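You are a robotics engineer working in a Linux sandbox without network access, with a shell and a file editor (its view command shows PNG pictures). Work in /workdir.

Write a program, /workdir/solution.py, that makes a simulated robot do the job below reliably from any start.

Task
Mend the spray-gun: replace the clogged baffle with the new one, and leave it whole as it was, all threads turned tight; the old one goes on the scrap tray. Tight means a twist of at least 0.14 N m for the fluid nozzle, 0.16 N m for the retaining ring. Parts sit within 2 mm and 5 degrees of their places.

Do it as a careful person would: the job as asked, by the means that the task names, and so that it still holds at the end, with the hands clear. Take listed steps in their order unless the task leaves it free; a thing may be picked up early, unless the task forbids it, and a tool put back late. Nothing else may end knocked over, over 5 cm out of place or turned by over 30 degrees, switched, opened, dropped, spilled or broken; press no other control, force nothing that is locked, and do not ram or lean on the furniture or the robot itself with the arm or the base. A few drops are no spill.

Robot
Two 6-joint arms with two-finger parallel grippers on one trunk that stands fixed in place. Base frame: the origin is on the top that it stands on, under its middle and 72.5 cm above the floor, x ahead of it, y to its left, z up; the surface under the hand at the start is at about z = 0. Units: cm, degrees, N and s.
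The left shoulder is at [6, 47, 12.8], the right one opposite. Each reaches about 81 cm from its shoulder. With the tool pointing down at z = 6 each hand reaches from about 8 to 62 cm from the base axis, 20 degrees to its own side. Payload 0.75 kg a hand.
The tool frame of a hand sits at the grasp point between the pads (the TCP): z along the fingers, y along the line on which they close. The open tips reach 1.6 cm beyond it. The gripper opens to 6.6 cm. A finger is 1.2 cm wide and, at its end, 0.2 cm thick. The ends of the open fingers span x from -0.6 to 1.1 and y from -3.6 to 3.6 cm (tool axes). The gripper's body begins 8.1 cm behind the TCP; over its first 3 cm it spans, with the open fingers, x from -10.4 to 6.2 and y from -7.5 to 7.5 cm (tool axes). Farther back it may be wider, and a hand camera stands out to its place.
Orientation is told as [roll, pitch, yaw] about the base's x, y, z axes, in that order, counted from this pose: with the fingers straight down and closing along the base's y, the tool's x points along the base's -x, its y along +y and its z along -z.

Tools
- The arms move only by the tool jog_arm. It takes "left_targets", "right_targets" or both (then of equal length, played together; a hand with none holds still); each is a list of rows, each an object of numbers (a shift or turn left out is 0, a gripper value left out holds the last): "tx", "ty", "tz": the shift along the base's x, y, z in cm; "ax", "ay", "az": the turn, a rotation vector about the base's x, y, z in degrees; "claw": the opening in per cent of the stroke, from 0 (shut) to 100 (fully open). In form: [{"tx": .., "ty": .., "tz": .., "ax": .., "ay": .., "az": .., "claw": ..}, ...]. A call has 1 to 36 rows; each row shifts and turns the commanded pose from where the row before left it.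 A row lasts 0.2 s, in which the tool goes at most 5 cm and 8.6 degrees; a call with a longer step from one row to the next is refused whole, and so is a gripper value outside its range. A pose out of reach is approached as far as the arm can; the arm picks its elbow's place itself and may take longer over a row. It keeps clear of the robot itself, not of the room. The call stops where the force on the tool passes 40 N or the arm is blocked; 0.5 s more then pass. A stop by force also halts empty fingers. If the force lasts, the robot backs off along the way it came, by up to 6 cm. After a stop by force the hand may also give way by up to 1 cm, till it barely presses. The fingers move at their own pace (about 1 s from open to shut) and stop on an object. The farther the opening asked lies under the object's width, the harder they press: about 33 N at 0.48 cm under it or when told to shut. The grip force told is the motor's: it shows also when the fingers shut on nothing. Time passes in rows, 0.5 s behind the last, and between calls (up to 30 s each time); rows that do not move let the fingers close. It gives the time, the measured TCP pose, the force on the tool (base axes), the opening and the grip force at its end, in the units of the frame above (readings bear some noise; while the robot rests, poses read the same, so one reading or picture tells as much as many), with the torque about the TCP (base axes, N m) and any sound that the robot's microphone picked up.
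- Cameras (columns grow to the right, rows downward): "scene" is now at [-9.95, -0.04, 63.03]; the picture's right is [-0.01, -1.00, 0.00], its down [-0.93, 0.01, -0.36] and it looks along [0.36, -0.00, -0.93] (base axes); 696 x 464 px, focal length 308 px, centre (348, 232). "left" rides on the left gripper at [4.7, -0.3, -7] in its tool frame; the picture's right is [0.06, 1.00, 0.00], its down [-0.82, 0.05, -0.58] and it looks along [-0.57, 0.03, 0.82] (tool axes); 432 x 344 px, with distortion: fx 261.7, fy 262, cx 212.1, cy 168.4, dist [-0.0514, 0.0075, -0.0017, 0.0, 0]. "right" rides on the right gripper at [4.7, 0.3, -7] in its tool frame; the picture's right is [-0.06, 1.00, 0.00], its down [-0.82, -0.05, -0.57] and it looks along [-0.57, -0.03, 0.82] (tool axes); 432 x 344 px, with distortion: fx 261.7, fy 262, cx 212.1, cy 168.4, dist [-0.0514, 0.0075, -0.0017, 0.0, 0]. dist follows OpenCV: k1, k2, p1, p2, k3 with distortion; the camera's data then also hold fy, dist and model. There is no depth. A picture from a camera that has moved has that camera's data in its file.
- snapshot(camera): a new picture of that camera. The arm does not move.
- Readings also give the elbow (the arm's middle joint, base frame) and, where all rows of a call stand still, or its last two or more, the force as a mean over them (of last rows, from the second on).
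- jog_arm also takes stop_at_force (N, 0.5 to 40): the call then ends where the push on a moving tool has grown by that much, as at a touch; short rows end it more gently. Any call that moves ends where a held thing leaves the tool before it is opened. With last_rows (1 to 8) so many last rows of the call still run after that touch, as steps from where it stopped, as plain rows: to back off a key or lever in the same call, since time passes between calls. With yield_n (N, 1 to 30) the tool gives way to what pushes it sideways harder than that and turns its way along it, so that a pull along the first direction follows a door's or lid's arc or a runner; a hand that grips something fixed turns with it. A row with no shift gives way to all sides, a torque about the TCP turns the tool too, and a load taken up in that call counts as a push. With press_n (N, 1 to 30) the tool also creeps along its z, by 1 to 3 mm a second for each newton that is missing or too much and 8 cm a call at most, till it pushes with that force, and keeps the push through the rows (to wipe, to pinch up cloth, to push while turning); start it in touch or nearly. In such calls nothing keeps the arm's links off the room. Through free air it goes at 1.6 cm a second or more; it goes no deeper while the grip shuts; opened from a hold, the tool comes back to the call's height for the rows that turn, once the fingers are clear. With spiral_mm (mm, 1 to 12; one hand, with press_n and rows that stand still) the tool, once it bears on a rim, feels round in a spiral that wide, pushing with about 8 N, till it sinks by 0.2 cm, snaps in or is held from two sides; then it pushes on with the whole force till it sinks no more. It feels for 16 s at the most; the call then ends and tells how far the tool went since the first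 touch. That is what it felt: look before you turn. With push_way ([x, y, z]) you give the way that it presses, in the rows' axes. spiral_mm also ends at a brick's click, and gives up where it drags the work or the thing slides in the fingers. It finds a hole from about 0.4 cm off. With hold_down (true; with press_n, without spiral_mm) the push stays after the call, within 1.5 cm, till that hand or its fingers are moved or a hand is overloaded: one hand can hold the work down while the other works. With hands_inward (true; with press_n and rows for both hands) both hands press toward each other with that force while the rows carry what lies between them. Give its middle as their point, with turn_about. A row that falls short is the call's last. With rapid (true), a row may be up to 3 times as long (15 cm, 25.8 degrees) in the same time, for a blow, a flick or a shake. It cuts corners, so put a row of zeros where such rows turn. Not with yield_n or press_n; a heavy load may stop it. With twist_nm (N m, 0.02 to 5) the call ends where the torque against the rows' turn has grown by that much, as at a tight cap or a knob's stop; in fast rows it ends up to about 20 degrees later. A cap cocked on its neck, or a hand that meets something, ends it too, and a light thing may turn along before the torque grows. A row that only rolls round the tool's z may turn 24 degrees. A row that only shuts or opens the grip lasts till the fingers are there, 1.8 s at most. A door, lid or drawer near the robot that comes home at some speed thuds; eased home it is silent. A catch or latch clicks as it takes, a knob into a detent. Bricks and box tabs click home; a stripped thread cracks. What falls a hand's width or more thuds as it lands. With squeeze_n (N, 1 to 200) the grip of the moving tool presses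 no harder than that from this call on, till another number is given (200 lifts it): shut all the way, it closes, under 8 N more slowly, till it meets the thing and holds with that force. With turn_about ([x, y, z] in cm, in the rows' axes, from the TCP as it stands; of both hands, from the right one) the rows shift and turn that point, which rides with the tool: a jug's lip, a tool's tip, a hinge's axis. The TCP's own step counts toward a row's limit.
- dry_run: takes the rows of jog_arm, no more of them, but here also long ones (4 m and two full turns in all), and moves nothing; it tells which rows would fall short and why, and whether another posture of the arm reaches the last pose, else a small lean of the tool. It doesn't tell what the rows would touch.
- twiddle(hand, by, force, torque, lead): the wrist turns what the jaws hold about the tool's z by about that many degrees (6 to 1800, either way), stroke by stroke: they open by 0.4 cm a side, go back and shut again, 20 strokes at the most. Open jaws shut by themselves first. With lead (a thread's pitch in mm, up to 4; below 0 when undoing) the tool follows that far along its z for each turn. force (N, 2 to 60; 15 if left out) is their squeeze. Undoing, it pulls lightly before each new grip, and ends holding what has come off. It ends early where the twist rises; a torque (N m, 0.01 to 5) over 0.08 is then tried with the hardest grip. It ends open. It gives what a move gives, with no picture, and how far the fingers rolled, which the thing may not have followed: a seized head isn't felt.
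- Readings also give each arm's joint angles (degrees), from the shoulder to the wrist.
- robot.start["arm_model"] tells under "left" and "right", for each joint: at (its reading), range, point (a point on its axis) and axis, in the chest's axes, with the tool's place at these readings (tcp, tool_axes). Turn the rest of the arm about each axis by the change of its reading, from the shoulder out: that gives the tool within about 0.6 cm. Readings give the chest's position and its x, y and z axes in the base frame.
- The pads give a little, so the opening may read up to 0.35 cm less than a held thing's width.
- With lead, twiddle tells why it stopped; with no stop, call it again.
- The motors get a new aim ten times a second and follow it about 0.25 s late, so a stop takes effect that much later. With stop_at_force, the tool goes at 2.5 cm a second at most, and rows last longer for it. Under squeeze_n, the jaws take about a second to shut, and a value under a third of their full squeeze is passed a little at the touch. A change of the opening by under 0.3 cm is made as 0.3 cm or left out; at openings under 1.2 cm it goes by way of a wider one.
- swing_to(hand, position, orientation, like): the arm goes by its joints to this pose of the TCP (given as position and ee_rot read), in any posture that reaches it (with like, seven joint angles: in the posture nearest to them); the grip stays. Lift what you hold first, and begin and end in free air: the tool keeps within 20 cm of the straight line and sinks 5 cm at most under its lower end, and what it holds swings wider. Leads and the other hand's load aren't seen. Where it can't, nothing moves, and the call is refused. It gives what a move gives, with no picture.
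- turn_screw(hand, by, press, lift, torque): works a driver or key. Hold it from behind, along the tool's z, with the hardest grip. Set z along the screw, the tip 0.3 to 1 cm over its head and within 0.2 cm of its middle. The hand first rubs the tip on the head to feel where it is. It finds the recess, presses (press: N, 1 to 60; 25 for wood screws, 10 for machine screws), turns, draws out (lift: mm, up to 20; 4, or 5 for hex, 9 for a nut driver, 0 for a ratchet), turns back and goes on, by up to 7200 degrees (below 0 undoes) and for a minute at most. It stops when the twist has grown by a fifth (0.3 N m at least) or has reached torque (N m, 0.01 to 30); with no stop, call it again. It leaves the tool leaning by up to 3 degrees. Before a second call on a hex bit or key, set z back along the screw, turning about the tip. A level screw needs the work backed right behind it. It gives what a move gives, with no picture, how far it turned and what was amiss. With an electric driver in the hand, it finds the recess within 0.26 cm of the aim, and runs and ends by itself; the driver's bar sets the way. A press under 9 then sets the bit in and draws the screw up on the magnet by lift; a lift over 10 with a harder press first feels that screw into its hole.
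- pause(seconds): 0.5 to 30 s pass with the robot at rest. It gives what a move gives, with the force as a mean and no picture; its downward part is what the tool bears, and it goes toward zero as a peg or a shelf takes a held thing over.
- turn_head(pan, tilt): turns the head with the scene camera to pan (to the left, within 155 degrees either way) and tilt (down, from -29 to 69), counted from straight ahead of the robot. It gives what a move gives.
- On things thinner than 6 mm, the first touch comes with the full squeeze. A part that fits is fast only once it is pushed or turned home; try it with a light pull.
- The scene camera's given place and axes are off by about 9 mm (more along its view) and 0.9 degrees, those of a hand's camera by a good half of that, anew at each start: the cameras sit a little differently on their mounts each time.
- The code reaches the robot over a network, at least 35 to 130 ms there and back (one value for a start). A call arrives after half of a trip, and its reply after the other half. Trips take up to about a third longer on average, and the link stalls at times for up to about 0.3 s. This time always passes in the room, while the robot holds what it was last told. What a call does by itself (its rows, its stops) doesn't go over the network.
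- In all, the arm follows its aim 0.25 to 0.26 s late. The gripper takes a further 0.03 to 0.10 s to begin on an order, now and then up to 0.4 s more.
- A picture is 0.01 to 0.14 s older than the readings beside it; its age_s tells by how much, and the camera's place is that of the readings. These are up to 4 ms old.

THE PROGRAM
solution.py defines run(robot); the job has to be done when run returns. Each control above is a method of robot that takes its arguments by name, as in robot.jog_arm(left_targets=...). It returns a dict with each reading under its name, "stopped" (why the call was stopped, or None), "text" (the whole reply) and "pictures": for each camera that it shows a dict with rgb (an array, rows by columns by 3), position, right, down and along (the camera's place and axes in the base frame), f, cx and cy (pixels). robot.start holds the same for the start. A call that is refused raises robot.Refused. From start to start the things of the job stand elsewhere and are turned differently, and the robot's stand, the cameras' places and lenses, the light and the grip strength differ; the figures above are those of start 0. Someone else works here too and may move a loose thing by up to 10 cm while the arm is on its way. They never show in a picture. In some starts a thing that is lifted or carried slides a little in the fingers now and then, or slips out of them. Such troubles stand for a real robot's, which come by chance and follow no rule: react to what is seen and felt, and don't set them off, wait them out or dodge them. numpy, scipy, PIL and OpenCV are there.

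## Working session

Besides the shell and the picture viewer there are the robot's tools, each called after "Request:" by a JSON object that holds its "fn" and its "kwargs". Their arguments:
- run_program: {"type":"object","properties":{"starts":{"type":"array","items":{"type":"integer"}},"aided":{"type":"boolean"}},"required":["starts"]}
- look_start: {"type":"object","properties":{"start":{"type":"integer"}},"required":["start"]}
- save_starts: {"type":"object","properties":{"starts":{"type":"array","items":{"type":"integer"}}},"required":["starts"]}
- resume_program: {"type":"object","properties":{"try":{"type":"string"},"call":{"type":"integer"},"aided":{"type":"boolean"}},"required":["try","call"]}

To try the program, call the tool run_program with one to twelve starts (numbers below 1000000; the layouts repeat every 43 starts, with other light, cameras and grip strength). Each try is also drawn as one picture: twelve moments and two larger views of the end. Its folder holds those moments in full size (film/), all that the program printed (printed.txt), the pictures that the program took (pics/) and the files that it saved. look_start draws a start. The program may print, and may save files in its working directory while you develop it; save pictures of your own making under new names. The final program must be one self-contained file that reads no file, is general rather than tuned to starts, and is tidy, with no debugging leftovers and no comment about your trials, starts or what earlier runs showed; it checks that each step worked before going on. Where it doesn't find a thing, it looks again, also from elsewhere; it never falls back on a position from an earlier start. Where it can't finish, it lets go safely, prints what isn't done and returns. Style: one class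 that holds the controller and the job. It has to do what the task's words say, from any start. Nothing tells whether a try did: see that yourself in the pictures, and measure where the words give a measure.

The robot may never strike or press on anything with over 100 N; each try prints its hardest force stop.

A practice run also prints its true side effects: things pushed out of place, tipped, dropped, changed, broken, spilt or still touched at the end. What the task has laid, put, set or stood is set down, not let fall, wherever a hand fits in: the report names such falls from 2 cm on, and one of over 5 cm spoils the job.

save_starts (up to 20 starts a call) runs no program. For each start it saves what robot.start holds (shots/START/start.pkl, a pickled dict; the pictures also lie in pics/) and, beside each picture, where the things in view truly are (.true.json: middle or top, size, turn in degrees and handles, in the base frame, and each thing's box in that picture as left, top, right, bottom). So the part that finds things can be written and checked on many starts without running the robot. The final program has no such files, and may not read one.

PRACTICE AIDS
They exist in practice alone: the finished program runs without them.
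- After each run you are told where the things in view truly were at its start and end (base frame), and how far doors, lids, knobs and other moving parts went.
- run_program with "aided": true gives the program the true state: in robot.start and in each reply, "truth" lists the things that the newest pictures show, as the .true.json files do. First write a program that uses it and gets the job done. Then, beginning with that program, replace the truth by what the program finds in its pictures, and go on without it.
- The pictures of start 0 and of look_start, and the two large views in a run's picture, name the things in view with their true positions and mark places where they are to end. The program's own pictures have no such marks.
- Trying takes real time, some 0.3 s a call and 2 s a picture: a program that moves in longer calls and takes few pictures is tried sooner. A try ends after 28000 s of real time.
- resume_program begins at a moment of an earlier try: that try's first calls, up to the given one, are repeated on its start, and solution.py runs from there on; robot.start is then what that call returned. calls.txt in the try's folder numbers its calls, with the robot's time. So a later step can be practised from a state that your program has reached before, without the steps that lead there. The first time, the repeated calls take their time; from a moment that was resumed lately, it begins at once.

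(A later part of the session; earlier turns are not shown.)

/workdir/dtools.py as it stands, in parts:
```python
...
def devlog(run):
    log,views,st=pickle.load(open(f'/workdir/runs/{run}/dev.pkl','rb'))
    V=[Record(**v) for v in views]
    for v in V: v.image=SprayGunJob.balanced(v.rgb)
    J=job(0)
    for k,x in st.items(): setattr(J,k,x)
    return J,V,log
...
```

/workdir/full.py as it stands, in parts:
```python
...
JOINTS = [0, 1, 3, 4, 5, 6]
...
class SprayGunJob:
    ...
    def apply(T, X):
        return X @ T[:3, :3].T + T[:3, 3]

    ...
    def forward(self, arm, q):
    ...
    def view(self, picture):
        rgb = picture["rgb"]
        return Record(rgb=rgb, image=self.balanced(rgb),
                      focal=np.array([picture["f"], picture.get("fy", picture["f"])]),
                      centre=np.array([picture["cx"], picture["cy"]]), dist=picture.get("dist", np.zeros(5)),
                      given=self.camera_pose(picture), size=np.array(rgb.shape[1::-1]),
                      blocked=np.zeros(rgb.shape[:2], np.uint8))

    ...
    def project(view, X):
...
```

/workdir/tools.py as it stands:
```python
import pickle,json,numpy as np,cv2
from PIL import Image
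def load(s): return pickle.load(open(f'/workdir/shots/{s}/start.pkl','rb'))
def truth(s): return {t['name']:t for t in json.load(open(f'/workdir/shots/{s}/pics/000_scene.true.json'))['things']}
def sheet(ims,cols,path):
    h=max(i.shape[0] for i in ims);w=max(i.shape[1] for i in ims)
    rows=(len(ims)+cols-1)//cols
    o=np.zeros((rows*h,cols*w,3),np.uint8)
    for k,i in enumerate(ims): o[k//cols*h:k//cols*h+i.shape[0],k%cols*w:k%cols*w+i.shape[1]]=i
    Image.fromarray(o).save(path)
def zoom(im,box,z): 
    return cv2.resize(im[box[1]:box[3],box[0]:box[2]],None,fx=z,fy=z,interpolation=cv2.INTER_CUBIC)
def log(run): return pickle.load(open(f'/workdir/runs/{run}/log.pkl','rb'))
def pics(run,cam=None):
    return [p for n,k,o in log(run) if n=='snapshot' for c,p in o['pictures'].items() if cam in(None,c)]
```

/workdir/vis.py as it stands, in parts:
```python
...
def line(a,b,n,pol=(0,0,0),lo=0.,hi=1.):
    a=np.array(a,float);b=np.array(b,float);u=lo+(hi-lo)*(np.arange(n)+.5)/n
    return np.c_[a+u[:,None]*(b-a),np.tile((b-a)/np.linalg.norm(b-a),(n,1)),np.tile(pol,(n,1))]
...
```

```bash
cd /workdir; cat dev.py x2.py x3.py mk.py dtools.py; cat fall.py t19.py t20.py t6.py; ls runs
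```

```text
import pickle, time, traceback
np.set_printoptions(precision=2, suppress=True, linewidth=220)
LOG = open('log.txt', 'w')
def say(*a): print(*a, file=LOG, flush=True)
class Dev(SprayGunJob):
    def __init__(self, robot):
        self.log = []; self.views = []; self.tr = {t['name']: t for t in robot.start.get('truth', [])}; self.depth = 0; self.scores = []
        self.g = np.array(self.tr['air cap']['centre']) * (1, 1, 0) if 'air cap' in self.tr else np.zeros(3)
        self.layout = min(LAYOUTS, key=lambda s: norm(np.array(LAYOUTS[s]) - self.tr['new baffle']['centre'][:2])) if 'new baffle' in self.tr else -1
        self.n0 = 0; self.last = dict(self.tr); self.handled = set()
        super().__init__(robot)
    def call(self, name, **k):
        if getattr(self, 'latest', None): self.latest[1].pose = self.latest[0].pose
        o = super().call(name, **k)
        self.log.append((name, k, {a: b for a, b in o.items() if a != 'pictures'}))
        if o.get('truth'):
            self.tr = {t['name']: t for t in o['truth']}
            for n, t in self.tr.items():
                b = self.last.get(n)
                if b and n not in (self.left.held, self.right.held) and n not in self.handled and norm(np.subtract(b['centre'], t['centre'])) > .6: self.say('!! MOVED', n, b['centre'], t['centre'], t['tilt'])
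                self.last[n] = t; self.handled.discard(n)
        self.handled |= {self.left.held, self.right.held}
        extra = {a: b for a, b in o.items() if not a.startswith(('left', 'right', 'chest', 'head', 'text', 'truth', 'pictures', 'time', 'stops so', 'stopped in')) and b}
        if extra: self.say('!', name, extra)
        return o
    def say(self, *a): say('%4d %6.1f' % (self.n0 + len(self.log), self.now['time_s']), '  ' * self.depth, *a)
    def keep(self, v, arm=None):
        w, v = v, Record(**{k: x for k, x in vars(v).items() if k != 'image'})
        self.views.append(v); v.n = len(self.log); v.truth = self.tr; v.fitted = list(self.fitted); v.arm = arm.name if arm else 'scene'; v.world = self.world
        v.lying = dict(self.lying); v.fallen = dict(self.fallen)
        if arm: v.gap = self.opening(arm); v.tool = self.tool(arm, v.q); v.mount = arm.mount; v.held = arm.held; v.hold = arm.hold.copy(); v.cal = arm.cal.copy(); v.cov = arm.cov.copy()
        self.latest = w, v
        return w
    def look(self, arm): return self.keep(super().look(arm), arm)
    def scene(self): return self.keep(super().scene())
    def fit(self, *a, **k):
        r = super().fit(*a, **k); self.scores.append(round(float(r[1]), 2)); return r
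    def show(self, arm, tag=''):
        o = self.now; h = arm.name; T = self.tool(arm); R = T[:3, :3]
        self.say(tag, 'p', T[:3, 3], 'zax', np.degrees(R[:2, 2]), 'yaw %.1f' % self.yaw_of(T), 'F', o[h + '_ft_force'], 'Tz', o[h + '_torque'][2], 'gap', o[h + '_finger_gap'], o[h + '_grasp_force'])
    def true(self, n):
        t = self.tr.get(n)
        return 'true %s %.2f yaw %s tilt %s' % ((np.array(t['centre']) - self.g)[:2], t['foot_top_z'][0], t['yaw'], t['tilt']) if t else 'true ?'
    def sight(self, arm, view, *a):
        self.scores = []; p = self.tool(arm); r = super().sight(arm, view, *a)
        self.say('sight', len(self.views) - 1, r, self.scores, 'change', self.gap_between(p, self.tool(arm)), 'at', self.tool(arm)[:3, 3]); return r
    def check_hold(self, arm):
        self.scores = []; r = super().check_hold(arm); P = self.tool(arm) @ arm.hold
        self.say('hold', len(self.views) - 1, arm.held, self.scores, 'in hand', arm.hold[:3, 3], 'ax', np.degrees(arm.hold[:2, 2]), 'gap', self.opening(arm), 'est', P[:3, 3], 'yaw %.1f' % self.yaw_of(P), self.true(arm.held)); return r
    def locate(self, view, name, *a):
        self.scores = []; r = super().locate(view, name, *a)
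        self.say('locate', len(self.views) - 1, self.views[-1].arm, name, *a, sorted(self.scores)[::-1][:3], r and (r[0][:3, 3], round(self.yaw_of(r[0])), r[1]), self.true(name)); return r
    def next_step(self):
        n = len(self.fitted), self.loose
        try: r = super().next_step()
        except Exception as e:
            self.depth = 0; self.say('!! ERROR', e); say(traceback.format_exc()); raise
        if len(self.fitted) > n[0] or n[1]:
            self.call('snapshot', camera='left'); self.say('placed', self.fitted[-1], self.loose, round(self.undone * 360), self.true(self.fitted[-1]), '| cap', self.true(CAP))
        return r
    def trim(self, arm, goal, *a):
        n = len(self.log); r = super().trim(arm, goal, *a)
        self.say('trim', r, len(self.log) - n, self.gap_between(goal, self.tool(arm))); return r
    def centre(self, arm, view):
        self.scores = []; c = arm.cal.copy(); super().centre(arm, view); self.say('centre', self.scores, (arm.cal - c)[6:9])
    def cap_turn(self, arm):
        self.scores = []; r = super().cap_turn(arm); self.say('cap_turn', len(self.views) - 1, '%.1f' % r, self.scores, self.true(CAP)); return r
    def save(self):
        pickle.dump((self.log, [{k: v for k, v in vars(w).items() if k != 'image'} for w in self.views],
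                     {k: v for k, v in vars(self).items() if k in ('world', 'left', 'right', 'g', 'gun_place', 'leaflet', 'tray')}), open('dev.pkl', 'wb'))
def traced(name, after=False):
    def f(self, *a, **k):
        arm = a[0] if a and isinstance(a[0], Record) and hasattr(a[0], 'axes') else None
        args = [x[:3, 3] if isinstance(x, np.ndarray) and x.shape == (4, 4) else x for x in a if not isinstance(x, Record)]
        if not after: self.say('>', name, *args)
        self.depth += not after; self.scores = []
        try: r = getattr(SprayGunJob, name)(self, *a, **k)
        finally: self.depth -= not after
        if after and arm: self.show(arm, '%s %s -> %s' % (name, ' '.join(str(np.round(x, 2)) if not isinstance(x, str) else x for x in args), r))
        elif after: self.say(name, r, self.scores)
        return r
    setattr(Dev, name, f)
for n in 'pick_up set_down park take_off take_off_baffle scrap put_on screw_down begin survey search calibrate straighten_cap lay_down recover take_deeper give_up'.split():
    if hasattr(SprayGunJob, n): traced(n)
for n in 'close_on let_go sink_to lower turn comes_free dip calibrate_mount find_gun find_tray travel best_grasp free_spot'.split():
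    if hasattr(SprayGunJob, n): traced(n, True)
def run(robot):
    J = Dev(robot)
    say('layout', J.layout, J.g)
    try:
        J.run(); print('end', len(J.log), J.fitted, J.loose, J.scrapped())
    except Exception as e:
        say(traceback.format_exc()); print('crashed', len(J.log), repr(e))
    finally: J.save()

class Drop(Dev):
    dropped = set()
    def slip(self, arm):
        name = arm.held; self.dropped.add(name); R = np.random.default_rng(int(1000 * abs(self.now['left_ft_force'][0]) + self.layout * 7 + len(self.log)))
        self.survey()
        foot, yaw, _ = self.free_spot(arm)
        if name == OLD and R.random() < .5: foot, yaw = self.tray[:3, 3], 60
        for _ in range(20):
            T = self.upright(foot + (0, 0, R.uniform(8, 22)), yaw + R.uniform(-20, 20), R.choice([-1, 1]) * R.uniform(15, 55))
            poses = self.way_to(arm, T, 10)
            if poses: break
        self.follow(arm, poses)
        self.grip(arm, STROKE); self.call('pause', seconds=3); self.grip(arm, 0)
        self.say('!! DROP', name, T[:3, 3]); self.check_grip(arm)
    def park(self, arm):
        return self.slip(arm) if arm.held not in self.dropped else super().park(arm)
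    def scrap(self, arm):
        return self.slip(arm) if arm.held not in self.dropped else super().scrap(arm)
    def work(self):
        for _ in range(6):
            try: return super().work()
            except RuntimeError as e:
                if len(self.dropped) == 5: raise
                self.misses = 0
def run(robot):
    J = Drop(robot)
    say('layout', J.layout, J.g)
    try:
        J.run(); print('end', len(J.log), J.fitted, J.loose, J.scrapped())
    except Exception as e:
        say(traceback.format_exc()); print('crashed', len(J.log), repr(e))
    finally: J.save()
import sys
from tools import truth
src=open('core.py').read()+'\n'+open('job.py').read()
open('full.py','w').write(src)
L={s:truth(s)['new baffle']['centre'][:2] for s in range(20)}
open('solution.py','w').write(src+'\nLAYOUTS=%r\n'%L+open('dev.py').read()+''.join(open(f).read() for f in sys.argv[1:]))
import pickle,sys,numpy as np,cv2,importlib
from types import SimpleNamespace as Record
from tools import load,truth,sheet,zoom,Image
from numpy.linalg import inv,norm
np.set_printoptions(precision=2,suppress=True,linewidth=220)
open('/workdir/full.py','w').write(open('/workdir/core.py').read()+'\n'+open('/workdir/job.py').read())
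import full
from full import *
def job(s=0): return SprayGunJob(Record(start=load(s)))
def devlog(run):
    log,views,st=pickle.load(open(f'/workdir/runs/{run}/dev.pkl','rb'))
    V=[Record(**v) for v in views]
    for v in V: v.image=SprayGunJob.balanced(v.rgb)
    J=job(0)
    for k,x in st.items(): setattr(J,k,x)
    return J,V,log
def draw(J,v,solids=None,pose=None,box=None,z=2,flip=None,gam=.7,uv=None):
    im=cv2.resize((255*(v.rgb/255.)**gam).astype(np.uint8),None,fx=z,fy=z,interpolation=cv2.INTER_CUBIC)
    if solids is not None: uv=J.project(v,J.apply(pose,J.outline(v,solids,pose,3,blocked=False)[:,:3]))
    for q in (uv if uv is not None else []): cv2.circle(im,tuple(int(a) for a in np.clip(((q+.5)*z-.5)*16,-1e6,1e6)),14,(0,255,0),-1,cv2.LINE_AA,4)
    if box: im=im[max(0,box[1])*z:box[3]*z,max(0,box[0])*z:box[2]*z]
    if flip or flip is None and v.arm!='scene': im=im[::-1,::-1]
    return np.ascontiguousarray(im)
def around(J,v,X,r):
    u=J.project(v,J.apply(inv(v.pose),np.array(X,float))).astype(int); return (u[0]-r,u[1]-r,u[0]+r,u[1]+r)
def tpose(J,v,name):
    t=v.truth[name]; c=np.array(t['centre'])-J.g; c[2]=t['foot_top_z'][0]
    return J.gun_place@J.rigid(c,(0,0,t['yaw']+90))
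from dtools import *
import glob
# collect views with fallen parts
out=[]
for f in sorted(glob.glob('runs/019_*/dev.pkl')):
    run=f.split('/')[1]; J,V,log=devlog(run); seen={}
    for k,v in enumerate(V):
        for n in PARTS:
            t=v.truth.get(n)
            if not t or t['centre'][2]>3.5 or getattr(v,'held',None)==n: continue
            if n not in v.fallen: continue
            c=np.array(t['centre'])-J.g
            X=J.apply(inv(v.pose),c)
            if X[2]<3: continue
            u=J.project(v,X).astype(int)
            if not(np.all(u>12) and np.all(u<v.size-12)) or v.blocked[u[1],u[0]]: continue
            key=(n,v.arm=='scene',tuple(np.round(c[:2]/1.5)),round(t['tilt']/20),round(X[2]/4))
            if key in seen: continue
            seen[key]=1
            out.append(dict(run=run,k=k,name=n,c=c,t=t,dist=X[2],u=u,view={a:b for a,b in vars(v).items() if a not in('image','truth')},st={a:getattr(J,a) for a in('world','gun_place','leaflet','tray')}))
pickle.dump(out,open('tmp/fall.pkl','wb'))
import collections
print(collections.Counter((o['name'],o['view']['arm']=='scene',round(o['t']['tilt']/10)*10,o['dist']<20) for o in out))
import re,sys,glob,collections
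C=collections.Counter()
for f in sorted(glob.glob('runs/%s*/log.txt'%sys.argv[1])):
    for l in open(f):
        m=re.search(r'locate (\d+) (\w+) (.*?) \[(.*?)\] (None|\(array\(\[(.*?)\]\), (\S+), (\d+)\)) true (\?|\[(.*?)\] (\S+) yaw (\S+) tilt (\S+))',l)
        if not m or m.group(9)=='?': continue
        tt=int(m.group(13)); 
        if m.group(5)=='None': got='None'
        else:
            p=[float(x) for x in m.group(6).split(',')]; q=[float(x) for x in m.group(10).split()]
            got=m.group(8) if abs(p[0]-q[0])+abs(p[1]-q[1])<3 else 'far'
        C[(m.group(3),'scene' if m.group(2)=='scene' else 'hand',round(tt/5)*5,got)]+=1
for k in sorted(C): print(k,C[k])
from dtools import *
O=pickle.load(open('tmp/fall.pkl','rb')); ims=[]
sel=[o for o in O if o['view']['arm']!='scene' and o['dist']<26 and (20<o['t']['tilt']<170 or o['name']==NOZZLE)]
sel.sort(key=lambda o:(o['name'],round(o['t']['tilt']/10),o['dist']))
import itertools
for key,g in itertools.groupby(sel,key=lambda o:(o['name'],round(o['t']['tilt']/10))):
    g=list(g)
    for o in g[::max(1,len(g)//8)][:8]:
        r=int(262*PARTS[o['name']].width*.95/o['dist']); u=o['u']
        im=cv2.getRectSubPix(o['view']['rgb'],(2*r,2*r),(float(u[0]),float(u[1])))
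        im=cv2.resize((255*(im/255.)**.7).astype(np.uint8),(160,160),interpolation=cv2.INTER_CUBIC)
        cv2.putText(im,'%s %d d%.0f'%(o['run'][9:],o['t']['tilt'],o['dist']),(2,12),0,.4,(255,0,0)); ims.append(im)
sheet(ims,8,'tmp/a.png'); print(len(ims))
from dtools import *
import time
for s in map(int,sys.argv[1:]):
    st=load(s);R=Record(start=st,snapshot=lambda camera:{'pictures':st['pictures']});J=SprayGunJob(R);t=truth(s);t0=time.time()
    v=J.scene();ok=J.find_gun(v)
    J.find_leaflet(v);J.survey(); arm=J.left
    def at(T):
        q=J.joints_for(arm,J.route(arm,[J.raised(T,least=15),T]))
        if q is None: q=J.joints_for(arm,J.route(arm,[J.upright((0,12,25),-90),J.raised(T,3),T]))
        q=q[-1]; F=J.forward(arm,q)[0]; a=np.zeros(7); a[JOINTS]=q
        J.now=dict(J.now); J.now['left_position']=F[:3,3]; J.now['left_ee_rot']=Rotation.from_matrix(F[:3,:3]@DOWN).as_euler('xyz',degrees=True); J.now['left_joint angles']=a
    print(s,ok,'gun',-J.world[:2,3].round(),'new',J.lying[NEW][:2,3].round(),end=' ')
    for n in(RING,CAP,NOZZLE,SEAL):
        at(J.upright((0,0,21.5),80 if PARTS[n].pitch else -90)); arm.held=n; arm.hold=inv(J.grasp(n,(0,0,0),0))
        p,y,_=J.free_spot(arm); arm.held=None; at(J.raised(J.grasp(n,p,y),7)); J.lying[n]=J.rigid(p,(0,0,y+90)); print(p[:2].astype(int),y,'ok' if J.way_to(arm,J.upright((0,0,20),-100)) else 'NOWAY',end=' ')
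    for n in(NEW,SEAL,NOZZLE,CAP,RING):
        at(J.upright((0,0,21.5),-90)); arm.held=None
        g=J.best_grasp(arm,n); T=J.grasp(n,J.lying[n][:3,3],*g); a=J.way_to(arm,J.raised(T,8)); J.lying.pop(n)
        at(J.raised(T,least=10)); arm.held=n; arm.hold=inv(J.grasp(n,(0,0,0),0,g[1])); b=J.way_to(arm,J.raised(J.aim(arm,0),least=OVERHEAD))
        print(g,'' if a and b else 'NOWAY%d%d'%(bool(a),bool(b)),end='')
    print(' %.0fs'%(time.time()-t0),flush=True)
015_start0
015_start1
015_start12
015_start13
015_start19
015_start2
015_start3
015_start4
015_start5
015_start6
015_start7
015_start8
016_start0
016_start1
016_start12
016_start13
016_start19
016_start2
016_start3
016_start4
016_start5
016_start6
016_start7
016_start8
017_start45
017_start46
017_start48
017_start50
017_start52
017_start53
017_start54
017_start57
017_start58
017_start59
017_start60
017_start61
019_start100
019_start103
019_start86
019_start87
019_start88
019_start90
019_start92
019_start95
019_start97
019_start98
```

```bash
cd /workdir; grep -n "stopped\|ERROR" runs/019_start87/log.txt | head -20; for r in runs/019_*; do echo $r; cat $r/printed.txt | cut -c1-200 | head -30; done
```

```text
56:  75  149.6  !! ERROR the retaining ring isn't between the fingers
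89:  90  175.7  !! ERROR the air cap isn't between the fingers
147: 148  302.0  !! ERROR the fluid nozzle isn't between the fingers
179: 162  333.9  !! ERROR the seal ring isn't between the fingers
225: 194  388.8  !! ERROR the clogged baffle isn't between the fingers
1475:1187 2888.0    ! jog_arm {'stopped': 'stopped in row 4 (left hand): the force on the tool passed its limit at 61 N (the readings are from after the stop); the commanded pose is now the measured one'}
1476:1187 2888.0  !! ERROR the arm was stopped: stopped in row 4 (left hand): the force on the tool passed its limit at 61 N (the readings are from after the stop); the commanded pose is now the measured one
1500:    raise RuntimeError("the arm was stopped: %s" % stopped)
1501:RuntimeError: the arm was stopped: stopped in row 4 (left hand): the force on the tool passed its limit at 61 N (the readings are from after the stop); the commanded pose is now the measured one
1510:1189 2892.7    ! jog_arm {'stopped': 'stopped in row 13 (left hand): the arm was blocked; the commanded pose is now the measured one'}
1511:1189 2892.7  !! ERROR the arm was stopped: stopped in row 13 (left hand): the arm was blocked; the commanded pose is now the measured one
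1535:    raise RuntimeError("the arm was stopped: %s" % stopped)
1536:RuntimeError: the arm was stopped: stopped in row 13 (left hand): the arm was blocked; the commanded pose is now the measured one
1545:1191 2895.5    ! jog_arm {'stopped': 'stopped in row 4 (left hand): the force on the tool passed its limit at 45 N (the readings are from after the stop); the commanded pose is now the measured one'}
1546:1191 2895.5  !! ERROR the arm was stopped: stopped in row 4 (left hand): the force on the tool passed its limit at 45 N (the readings are from after the stop); the commanded pose is now the measured one
1570:    raise RuntimeError("the arm was stopped: %s" % stopped)
1571:RuntimeError: the arm was stopped: stopped in row 4 (left hand): the force on the tool passed its limit at 45 N (the readings are from after the stop); the commanded pose is now the measured one
1580:1193 2898.4    ! jog_arm {'stopped': 'stopped in row 4 (left hand): the force on the tool passed its limit at 44 N (the readings are from after the stop); the commanded pose is now the measured one'}
1581:1193 2898.4  !! ERROR the arm was stopped: stopped in row 4 (left hand): the force on the tool passed its limit at 44 N (the readings are from after the stop); the commanded pose is now the measured one
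1605:    raise RuntimeError("the arm was stopped: %s" % stopped)
runs/019_start100
Trying again: the retaining ring isn't between the fingers.
Trying again: the air cap isn't between the fingers.
Trying again: the fluid nozzle isn't between the fingers.
Trying again: the seal ring isn't between the fingers.
Trying again: there is no clear way.
Trying again: there is no clear way.
Trying again: there is no clear way.
Trying again: there is no clear way.
Trying again: there is no clear way.
Trying again: there is no clear way.
Trying again: there is no clear way.
Trying again: there is no clear way.
Trying again: there is no clear way.
Trying again: there is no clear way.
Trying again: there is no clear way.
Trying again: there is no clear way.
Trying again: there is no clear way.
Trying again: there is no clear way.
Trying again: there is no clear way.
Trying again: there is no clear way.
Trying again: there is no clear way.
Trying again: there is no clear way.
Trying again: there is no clear way.
Trying again: there is no clear way.
Trying again: there is no clear way.
Trying again: there is no clear way.
Trying again: there is no clear way.
Trying again: there is no clear way.
Trying again: there is no clear way.
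Trying again: there is no clear way.
runs/019_start103
Trying again: the retaining ring isn't between the fingers.
Trying again: the air cap isn't between the fingers.
Trying again: the fluid nozzle isn't between the fingers.
Trying again: the seal ring isn't between the fingers.
Trying again: the clogged baffle isn't between the fingers.
Trying again: the fluid nozzle can't be reached.
Trying again: the fluid nozzle can't be reached.
Trying again: the fluid nozzle can't be reached.
Trying again: the fluid nozzle can't be reached.
Trying again: the fluid nozzle can't be reached.
Trying again: the fluid nozzle can't be reached.
Giving up: the fluid nozzle can't be reached.
Not done: the fluid nozzle isn't on the gun.
Not done: the air cap isn't on the gun.
Not done: the retaining ring isn't on the gun.
end 295 ['new baffle', 'seal ring'] False True
runs/019_start86
Trying again: the retaining ring isn't between the fingers.
Trying again: the air cap isn't between the fingers.
Trying again: the fluid nozzle isn't between the fingers.
Trying again: the seal ring isn't between the fingers.
Trying again: the clogged baffle isn't between the fingers.
Trying again: the seal ring wasn't found.
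Trying again: the seal ring wasn't found.
Trying again: the seal ring wasn't found.
Trying again: the seal ring wasn't found.
Trying again: the seal ring wasn't found.
Trying again: the seal ring wasn't found.
Giving up: the seal ring wasn't found.
Not done: the seal ring isn't on the gun.
Not done: the fluid nozzle isn't on the gun.
Not done: the air cap isn't on the gun.
Not done: the retaining ring isn't on the gun.
end 497 ['new baffle'] False True
runs/019_start87
Trying again: the retaining ring isn't between the fingers.
Trying again: the air cap isn't between the fingers.
Trying again: the fluid nozzle isn't between the fingers.
Trying again: the seal ring isn't between the fingers.
Trying again: the clogged baffle isn't between the fingers.
Trying again: the arm was stopped: stopped in row 4 (left hand): the force on the tool passed its limit at 61 N (the readings are from after the stop); the commanded pose is now the measured one.
Trying again: the arm was stopped: stopped in row 13 (left hand): the arm was blocked; the commanded pose is now the measured one.
Trying again: the arm was stopped: stopped in row 4 (left hand): the force on the tool passed its limit at 45 N (the readings are from after the stop); the commanded pose is now the measured one.
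Trying again: the arm was stopped: stopped in row 4 (left hand): the force on the tool passed its limit at 44 N (the readings are from after the stop); the commanded pose is now the measured one.
Trying again: the arm was stopped: stopped in row 6 (left hand): the force on the tool passed its limit at 50 N (the readings are from after the stop); the commanded pose is now the measured one.
Trying again: the arm was stopped: stopped in row 24 (left hand): the force on the tool passed its limit at 52 N (the readings are from after the stop); the commanded pose is now the measured one.
Giving up: the arm was stopped: stopped in row 4 (left hand): the force on the tool passed its limit at 47 N (the readings are from after the stop); the commanded pose is now the measured one.
Not done: the air cap isn't on the gun.
Not done: the retaining ring isn't on the gun.
end 1200 ['new baffle', 'seal ring', 'fluid nozzle'] False True
runs/019_start88
Trying again: the retaining ring isn't between the fingers.
Trying again: the air cap isn't between the fingers.
Trying again: the fluid nozzle isn't between the fingers.
Trying again: the seal ring isn't between the fingers.
Trying again: the clogged baffle isn't between the fingers.
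Trying again: the retaining ring can't be reached.
Trying again: the retaining ring can't be reached.
Trying again: the retaining ring can't be reached.
Trying again: the retaining ring can't be reached.
Trying again: the retaining ring can't be reached.
Trying again: the retaining ring can't be reached.
Giving up: the retaining ring can't be reached.
Not done: the retaining ring isn't on the gun.
end 732 ['new baffle', 'seal ring', 'fluid nozzle', 'air cap'] False True
runs/019_start90
Trying again: the retaining ring isn't between the fingers.
Trying again: the air cap isn't between the fingers.
Trying again: the fluid nozzle isn't between the fingers.
Trying again: the seal ring isn't between the fingers.
Trying again: the clogged baffle isn't between the fingers.
Trying again: the retaining ring can't be reached.
Trying again: the retaining ring can't be reached.
Trying again: the retaining ring can't be reached.
Trying again: the retaining ring can't be reached.
Trying again: the retaining ring can't be reached.
Trying again: the retaining ring can't be reached.
Giving up: the retaining ring can't be reached.
Not done: the clogged baffle isn't on the scrap tray.
Not done: the retaining ring isn't on the gun.
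end 703 ['new baffle', 'seal ring', 'fluid nozzle', 'air cap'] False False
runs/019_start92
Trying again: the retaining ring isn't between the fingers.
Trying again: the air cap isn't between the fingers.
Trying again: the fluid nozzle isn't between the fingers.
Trying again: the seal ring isn't between the fingers.
Trying again: the clogged baffle isn't between the fingers.
Trying again: the air cap can't be reached.
Trying again: the air cap can't be reached.
Trying again: the air cap can't be reached.
Trying again: the air cap can't be reached.
Trying again: the air cap can't be reached.
Giving up: the air cap can't be reached.
Not done: the clogged baffle isn't on the scrap tray.
Not done: the air cap isn't on the gun.
Not done: the retaining ring isn't on the gun.
end 711 ['new baffle', 'seal ring', 'fluid nozzle'] False False
runs/019_start95
Trying again: the retaining ring isn't between the fingers.
Trying again: the air cap isn't between the fingers.
Trying again: the fluid nozzle isn't between the fingers.
Trying again: the seal ring isn't between the fingers.
Trying again: the clogged baffle isn't between the fingers.
Trying again: the retaining ring can't be reached.
Trying again: the retaining ring can't be reached.
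Trying again: the retaining ring can't be reached.
Trying again: the retaining ring can't be reached.
Trying again: the retaining ring can't be reached.
Trying again: the retaining ring can't be reached.
Giving up: the retaining ring can't be reached.
Not done: the clogged baffle isn't on the scrap tray.
Not done: the retaining ring isn't on the gun.
end 445 ['new baffle', 'seal ring', 'fluid nozzle', 'air cap'] False False
runs/019_start97
Trying again: the retaining ring isn't between the fingers.
Trying again: the air cap isn't between the fingers.
Trying again: the fluid nozzle isn't between the fingers.
Trying again: the seal ring isn't between the fingers.
Trying again: the clogged baffle isn't between the fingers.
Trying again: the fingers didn't get the air cap.
Trying again: the retaining ring can't be reached.
Trying again: the retaining ring can't be reached.
Trying again: the retaining ring can't be reached.
Trying again: the retaining ring can't be reached.
Trying again: the retaining ring can't be reached.
Trying again: the retaining ring can't be reached.
Giving up: the retaining ring can't be reached.
Not done: the retaining ring isn't on the gun.
end 944 ['new baffle', 'seal ring', 'fluid nozzle', 'air cap'] False True
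runs/019_start98
Trying again: the retaining ring isn't between the fingers.
Trying again: the air cap isn't between the fingers.
Trying again: the fluid nozzle isn't between the fingers.
Trying again: the seal ring isn't between the fingers.
Trying again: the clogged baffle isn't between the fingers.
Trying again: a place is out of reach.
Giving up: a place is out of reach.
Not done: the fluid nozzle isn't on the gun.
Not done: the air cap isn't on the gun.
Not done: the retaining ring isn't on the gun.
end 1123 ['new baffle', 'seal ring'] False True
```

```bash
cd /workdir; sed -n 1462,1478p runs/019_start87/log.txt | cut -c1-260; sed -n 1500,1512p runs/019_start87/log.txt | cut -c1-260; ls runs/019_start87 runs/019_start87/film; python3 - <<'E'
from dtools import *
J,V,log=devlog('019_start87')
for i in (1185,1186,1187,1188):
    n,k,o=log[i]; print(i,n,len(k.get('left_targets',[])),o['left_position'],o['left_ee_rot'],o['left_joint angles'],o['left_elbow'],o['left_ft_force'],o['stopped'])
print(J.world, J.gun_place)
a=J.left
print(a.points,a.axes,a.at,a.limits)
J.now=log[1186][2]
q=np.array(J.now['left_joint angles'])[JOINTS]
T,_,P=J.forward(a,q); print(J.apply(J.world,np.array(P)),J.world@T)
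E
```

```text
1173 2864.6    turn -44.0 -52.0 0.1 -> None p [ 0.15 -0.17 16.  ] zax [ 0.09 -0.23] yaw -51.4 F [-1.3, 2.7, -0.5] Tz 0.05 gap 1.96 32.9
1174 2865.8    turn -52.0 -60.0 0.1 -> None p [ 0.14 -0.19 16.  ] zax [ 0.1  -0.24] yaw -59.3 F [-0.3, 3.6, -0.3] Tz 0.02 gap 1.96 32.7
1175 2867.1    turn -60.0 -68.0 0.1 -> None p [ 0.11 -0.2  16.  ] zax [ 0.12 -0.27] yaw -67.5 F [-0.6, 4.1, -0.3] Tz 0.02 gap 1.96 33.0
1176 2868.3    turn -68.0 -76.0 0.1 -> None p [ 0.09 -0.23 16.  ] zax [ 0.05 -0.24] yaw -74.8 F [-1.2, 3.8, 0.7] Tz 0.24 gap 1.96 33.2
1177 2869.3    turn -76.0 -78.5 0.1 -> None p [ 0.09 -0.24 16.  ] zax [ 0.12 -0.27] yaw -77.1 F [-2.1, 6.4, -0.3] Tz 0.34 gap 1.96 33.5
1179 2871.4    turn -78.5 -81.0 0.1 -> None p [ 0.08 -0.24 16.  ] zax [ 0.05 -0.13] yaw -79.1 F [-0.7, 3.4, -0.6] Tz 0.38 gap 1.96 33.4
1181 2872.6  placed fluid nozzle False 19 true [0. 0.] 13.80 yaw 170.0 tilt 0 | cap true [11.4 -3. ] -0.80 yaw 64.0 tilt 98
1183 2874.7  let_go  -> None p [ 0.11 -0.27 15.97] zax [ 0.26 -0.21] yaw -79.7 F [0.5, -7.3, 1.4] Tz 0.01 gap 3.55 0.2
1184 2876.7  > survey
1185 2876.7    find_tray True [0.74, 0.74, 0.41]
1185 2876.7    locate 383 scene clogged baffle [0.79, 0.79, 0.7] (array([ -8.68, -27.18,   0.01]), 3, 0) true [ -8.8 -26.8] 0.40 yaw -116.0 tilt 0
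1185 2876.7  > pick_up air cap
1185 2876.7    best_grasp air cap -> (90, -36) p [ 0.15 -0.23 21.55] zax [ 0.6  -0.44] yaw -79.6 F [-0.6, 6.5, -3.7] Tz 0.01 gap 3.55 0.1
1187 2888.0    ! jog_arm {'stopped': 'stopped in row 4 (left hand): the force on the tool passed its limit at 61 N (the readings are from after the stop); the commanded pose is now the measured one'}
1187 2888.0  !! ERROR the arm was stopped: stopped in row 4 (left hand): the force on the tool passed its limit at 61 N (the readings are from after the stop); the commanded pose is now the measured one
Traceback (most recent call last):
  File "solution.py", line 1379, in next_step
    raise RuntimeError("the arm was stopped: %s" % stopped)
RuntimeError: the arm was stopped: stopped in row 4 (left hand): the force on the tool passed its limit at 61 N (the readings are from after the stop); the commanded pose is now the measured one

1187 2888.0  > recover
1187 2888.0  > recover
1187 2888.0  > survey
1188 2888.0    find_tray True [0.75, 0.75, 0.41]
1188 2888.0    locate 384 scene clogged baffle [0.8, 0.78, 0.69] (array([ -8.68, -27.18,  -0.  ]), 3, 0) true [ -8.8 -26.8] 0.40 yaw -116.0 tilt 0
1188 2888.0  > pick_up air cap
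1188 2888.0    best_grasp air cap -> (330, 36) p [43.36 28.44 19.61] zax [ -0.19 -26.87] yaw 94.1 F [-4.2, 1.8, 4.5] Tz 0.64 gap 4.86 0.0
1189 2892.7    ! jog_arm {'stopped': 'stopped in row 13 (left hand): the arm was blocked; the commanded pose is now the measured one'}
1189 2892.7  !! ERROR the arm was stopped: stopped in row 13 (left hand): the arm was blocked; the commanded pose is now the measured one
Traceback (most recent call last):
runs/019_start87:
calls.txt
dev.pkl
film
film.png
log.txt
pics
printed.txt
solution.py

runs/019_start87/film:
00_0s.png
01_1455s.png
02_1880s.png
03_2152s.png
04_2324s.png
05_2423s.png
06_2521s.png
07_2626s.png
08_2709s.png
09_2888s.png
10_2899s.png
11_2915s.png
1185 jog_arm 36 [53.33, 32.85, 18.57] [-1.1, 22.9, 95.4] [7.9, 21.9, 0.0, 70.9, 22.3, 81.2, 101.3] [22.51, 44.7, 38.4] [-7.8, 0.6, -3.2] None
1186 jog_arm 9 [55.44, 32.2, 19.49] [1.6, 26.7, 94.7] [6.7, 28.6, 0.0, 59.4, 26.6, 88.3, 101.0] [25.52, 44.72, 36.31] [-4.2, 1.8, 4.5] stopped in row 4 (left hand): the force on the tool passed its limit at 61 N (the readings are from after the stop); the commanded pose is now the measured oneTraceback (most recent call last):
  File "<stdin>", line 4, in <module>
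KeyError: 'left_position'
```

```bash
cd /workdir; python3 - <<'E'
from dtools import *
J,V,log=devlog('019_start87')
print(J.world, J.gun_place, J.leaflet, J.tray)
print(V[383].lying, V[383].fallen)
a=J.left
print(a.points,a.axes,a.at,a.limits)
E
```

```text
[[  1.     0.     0.   -11.26]
 [  0.     1.     0.    -4.4 ]
 [  0.     0.     1.    -0.  ]
 [  0.     0.     0.     1.  ]] [[ 1. -0.  0.  0.]
 [ 0.  1.  0.  0.]
 [ 0.  0.  1.  0.]
 [ 0.  0.  0.  1.]] [[ 1.   -0.09  0.   19.29]
 [ 0.09  1.    0.   -5.67]
 [ 0.    0.    1.    0.  ]
 [ 0.    0.    0.    1.  ]] [[  0.74  -0.67   0.    -7.83]
 [  0.67   0.74   0.   -25.11]
 [  0.     0.     1.     0.  ]
 [  0.     0.     0.     1.  ]]
{'retaining ring': array([[ -0.  ,  -1.  ,   0.  ,  -3.16],
       [  1.  ,  -0.  ,   0.  , -11.01],
       [  0.  ,   0.  ,   1.  ,   0.  ],
       [  0.  ,   0.  ,   0.  ,   1.  ]]), 'air cap': array([[ 1.  , -0.01,  0.  , 48.52],
       [ 0.01,  1.  ,  0.  , 26.05],
       [ 0.  ,  0.  ,  1.  ,  0.  ],
       [ 0.  ,  0.  ,  0.  ,  1.  ]]), 'clogged baffle': array([[  1.  ,  -0.02,   0.  ,  -8.67],
       [  0.02,   1.  ,   0.  , -27.17],
       [  0.  ,   0.  ,   1.  ,   0.  ],
       [  0.  ,   0.  ,   0.  ,   1.  ]])} {'retaining ring': 90, 'air cap': 180, 'clogged baffle': 0}
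[[ 6.02 46.99  8.  ]
 [ 6.02 46.99 12.8 ]
 [ 1.77 46.98 43.09]
 [20.74 47.02 49.42]
 [30.23 47.04 52.58]
 [30.14 47.04 42.11]] [[ 0.    0.   -1.  ]
 [-0.    1.    0.  ]
 [-0.    1.    0.  ]
 [-0.95 -0.   -0.32]
 [-0.    1.   -0.  ]
 [ 0.01  0.    1.  ]] [ -0.12 -19.21  90.78   0.02 108.93  -0.28] [[-175.  175.]
 [-104.   70.]
 [   2.  178.]
 [-175.  175.]
 [-105.  126.]
 [-175.  175.]]
```

View /workdir/runs/019_start87/film/09_2888s.png

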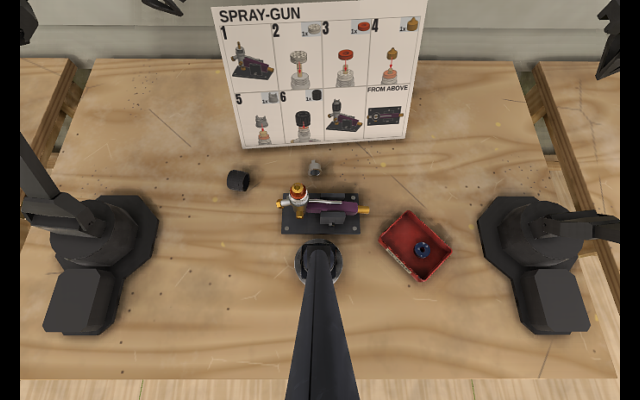

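```bash
cd /workdir; cat > t21.py <<'E'
from dtools import *
ims=[]
for s in range(0,20,2):
    st=load(s);R=Record(start=st,snapshot=lambda camera:{'pictures':st['pictures']});J=SprayGunJob(R)
    v=J.view(st['pictures']['scene']); v.pose=v.given
    G=np.stack(np.meshgrid(np.arange(80,-40,-.4),np.arange(70,-70,-.4),[0.],indexing='ij'),-1)[:,:,0]
    at=J.project(v,J.apply(inv(v.pose),G)).astype(np.float32)
    im=cv2.remap(v.rgb,at,None,cv2.INTER_LINEAR)
    for x in (0,40,50,60): cv2.line(im,(0,int((80-x)/.4)),(12,int((80-x)/.4)),(255,0,0),1)
    for y in (-50,0,50): cv2.line(im,(int((70-y)/.4),0),(int((70-y)/.4),12),(255,0,0),1)
    ims.append(im)
sheet(ims,4,'tmp/a.png')
E
python3 t21.py
```

```text
(no output)
```

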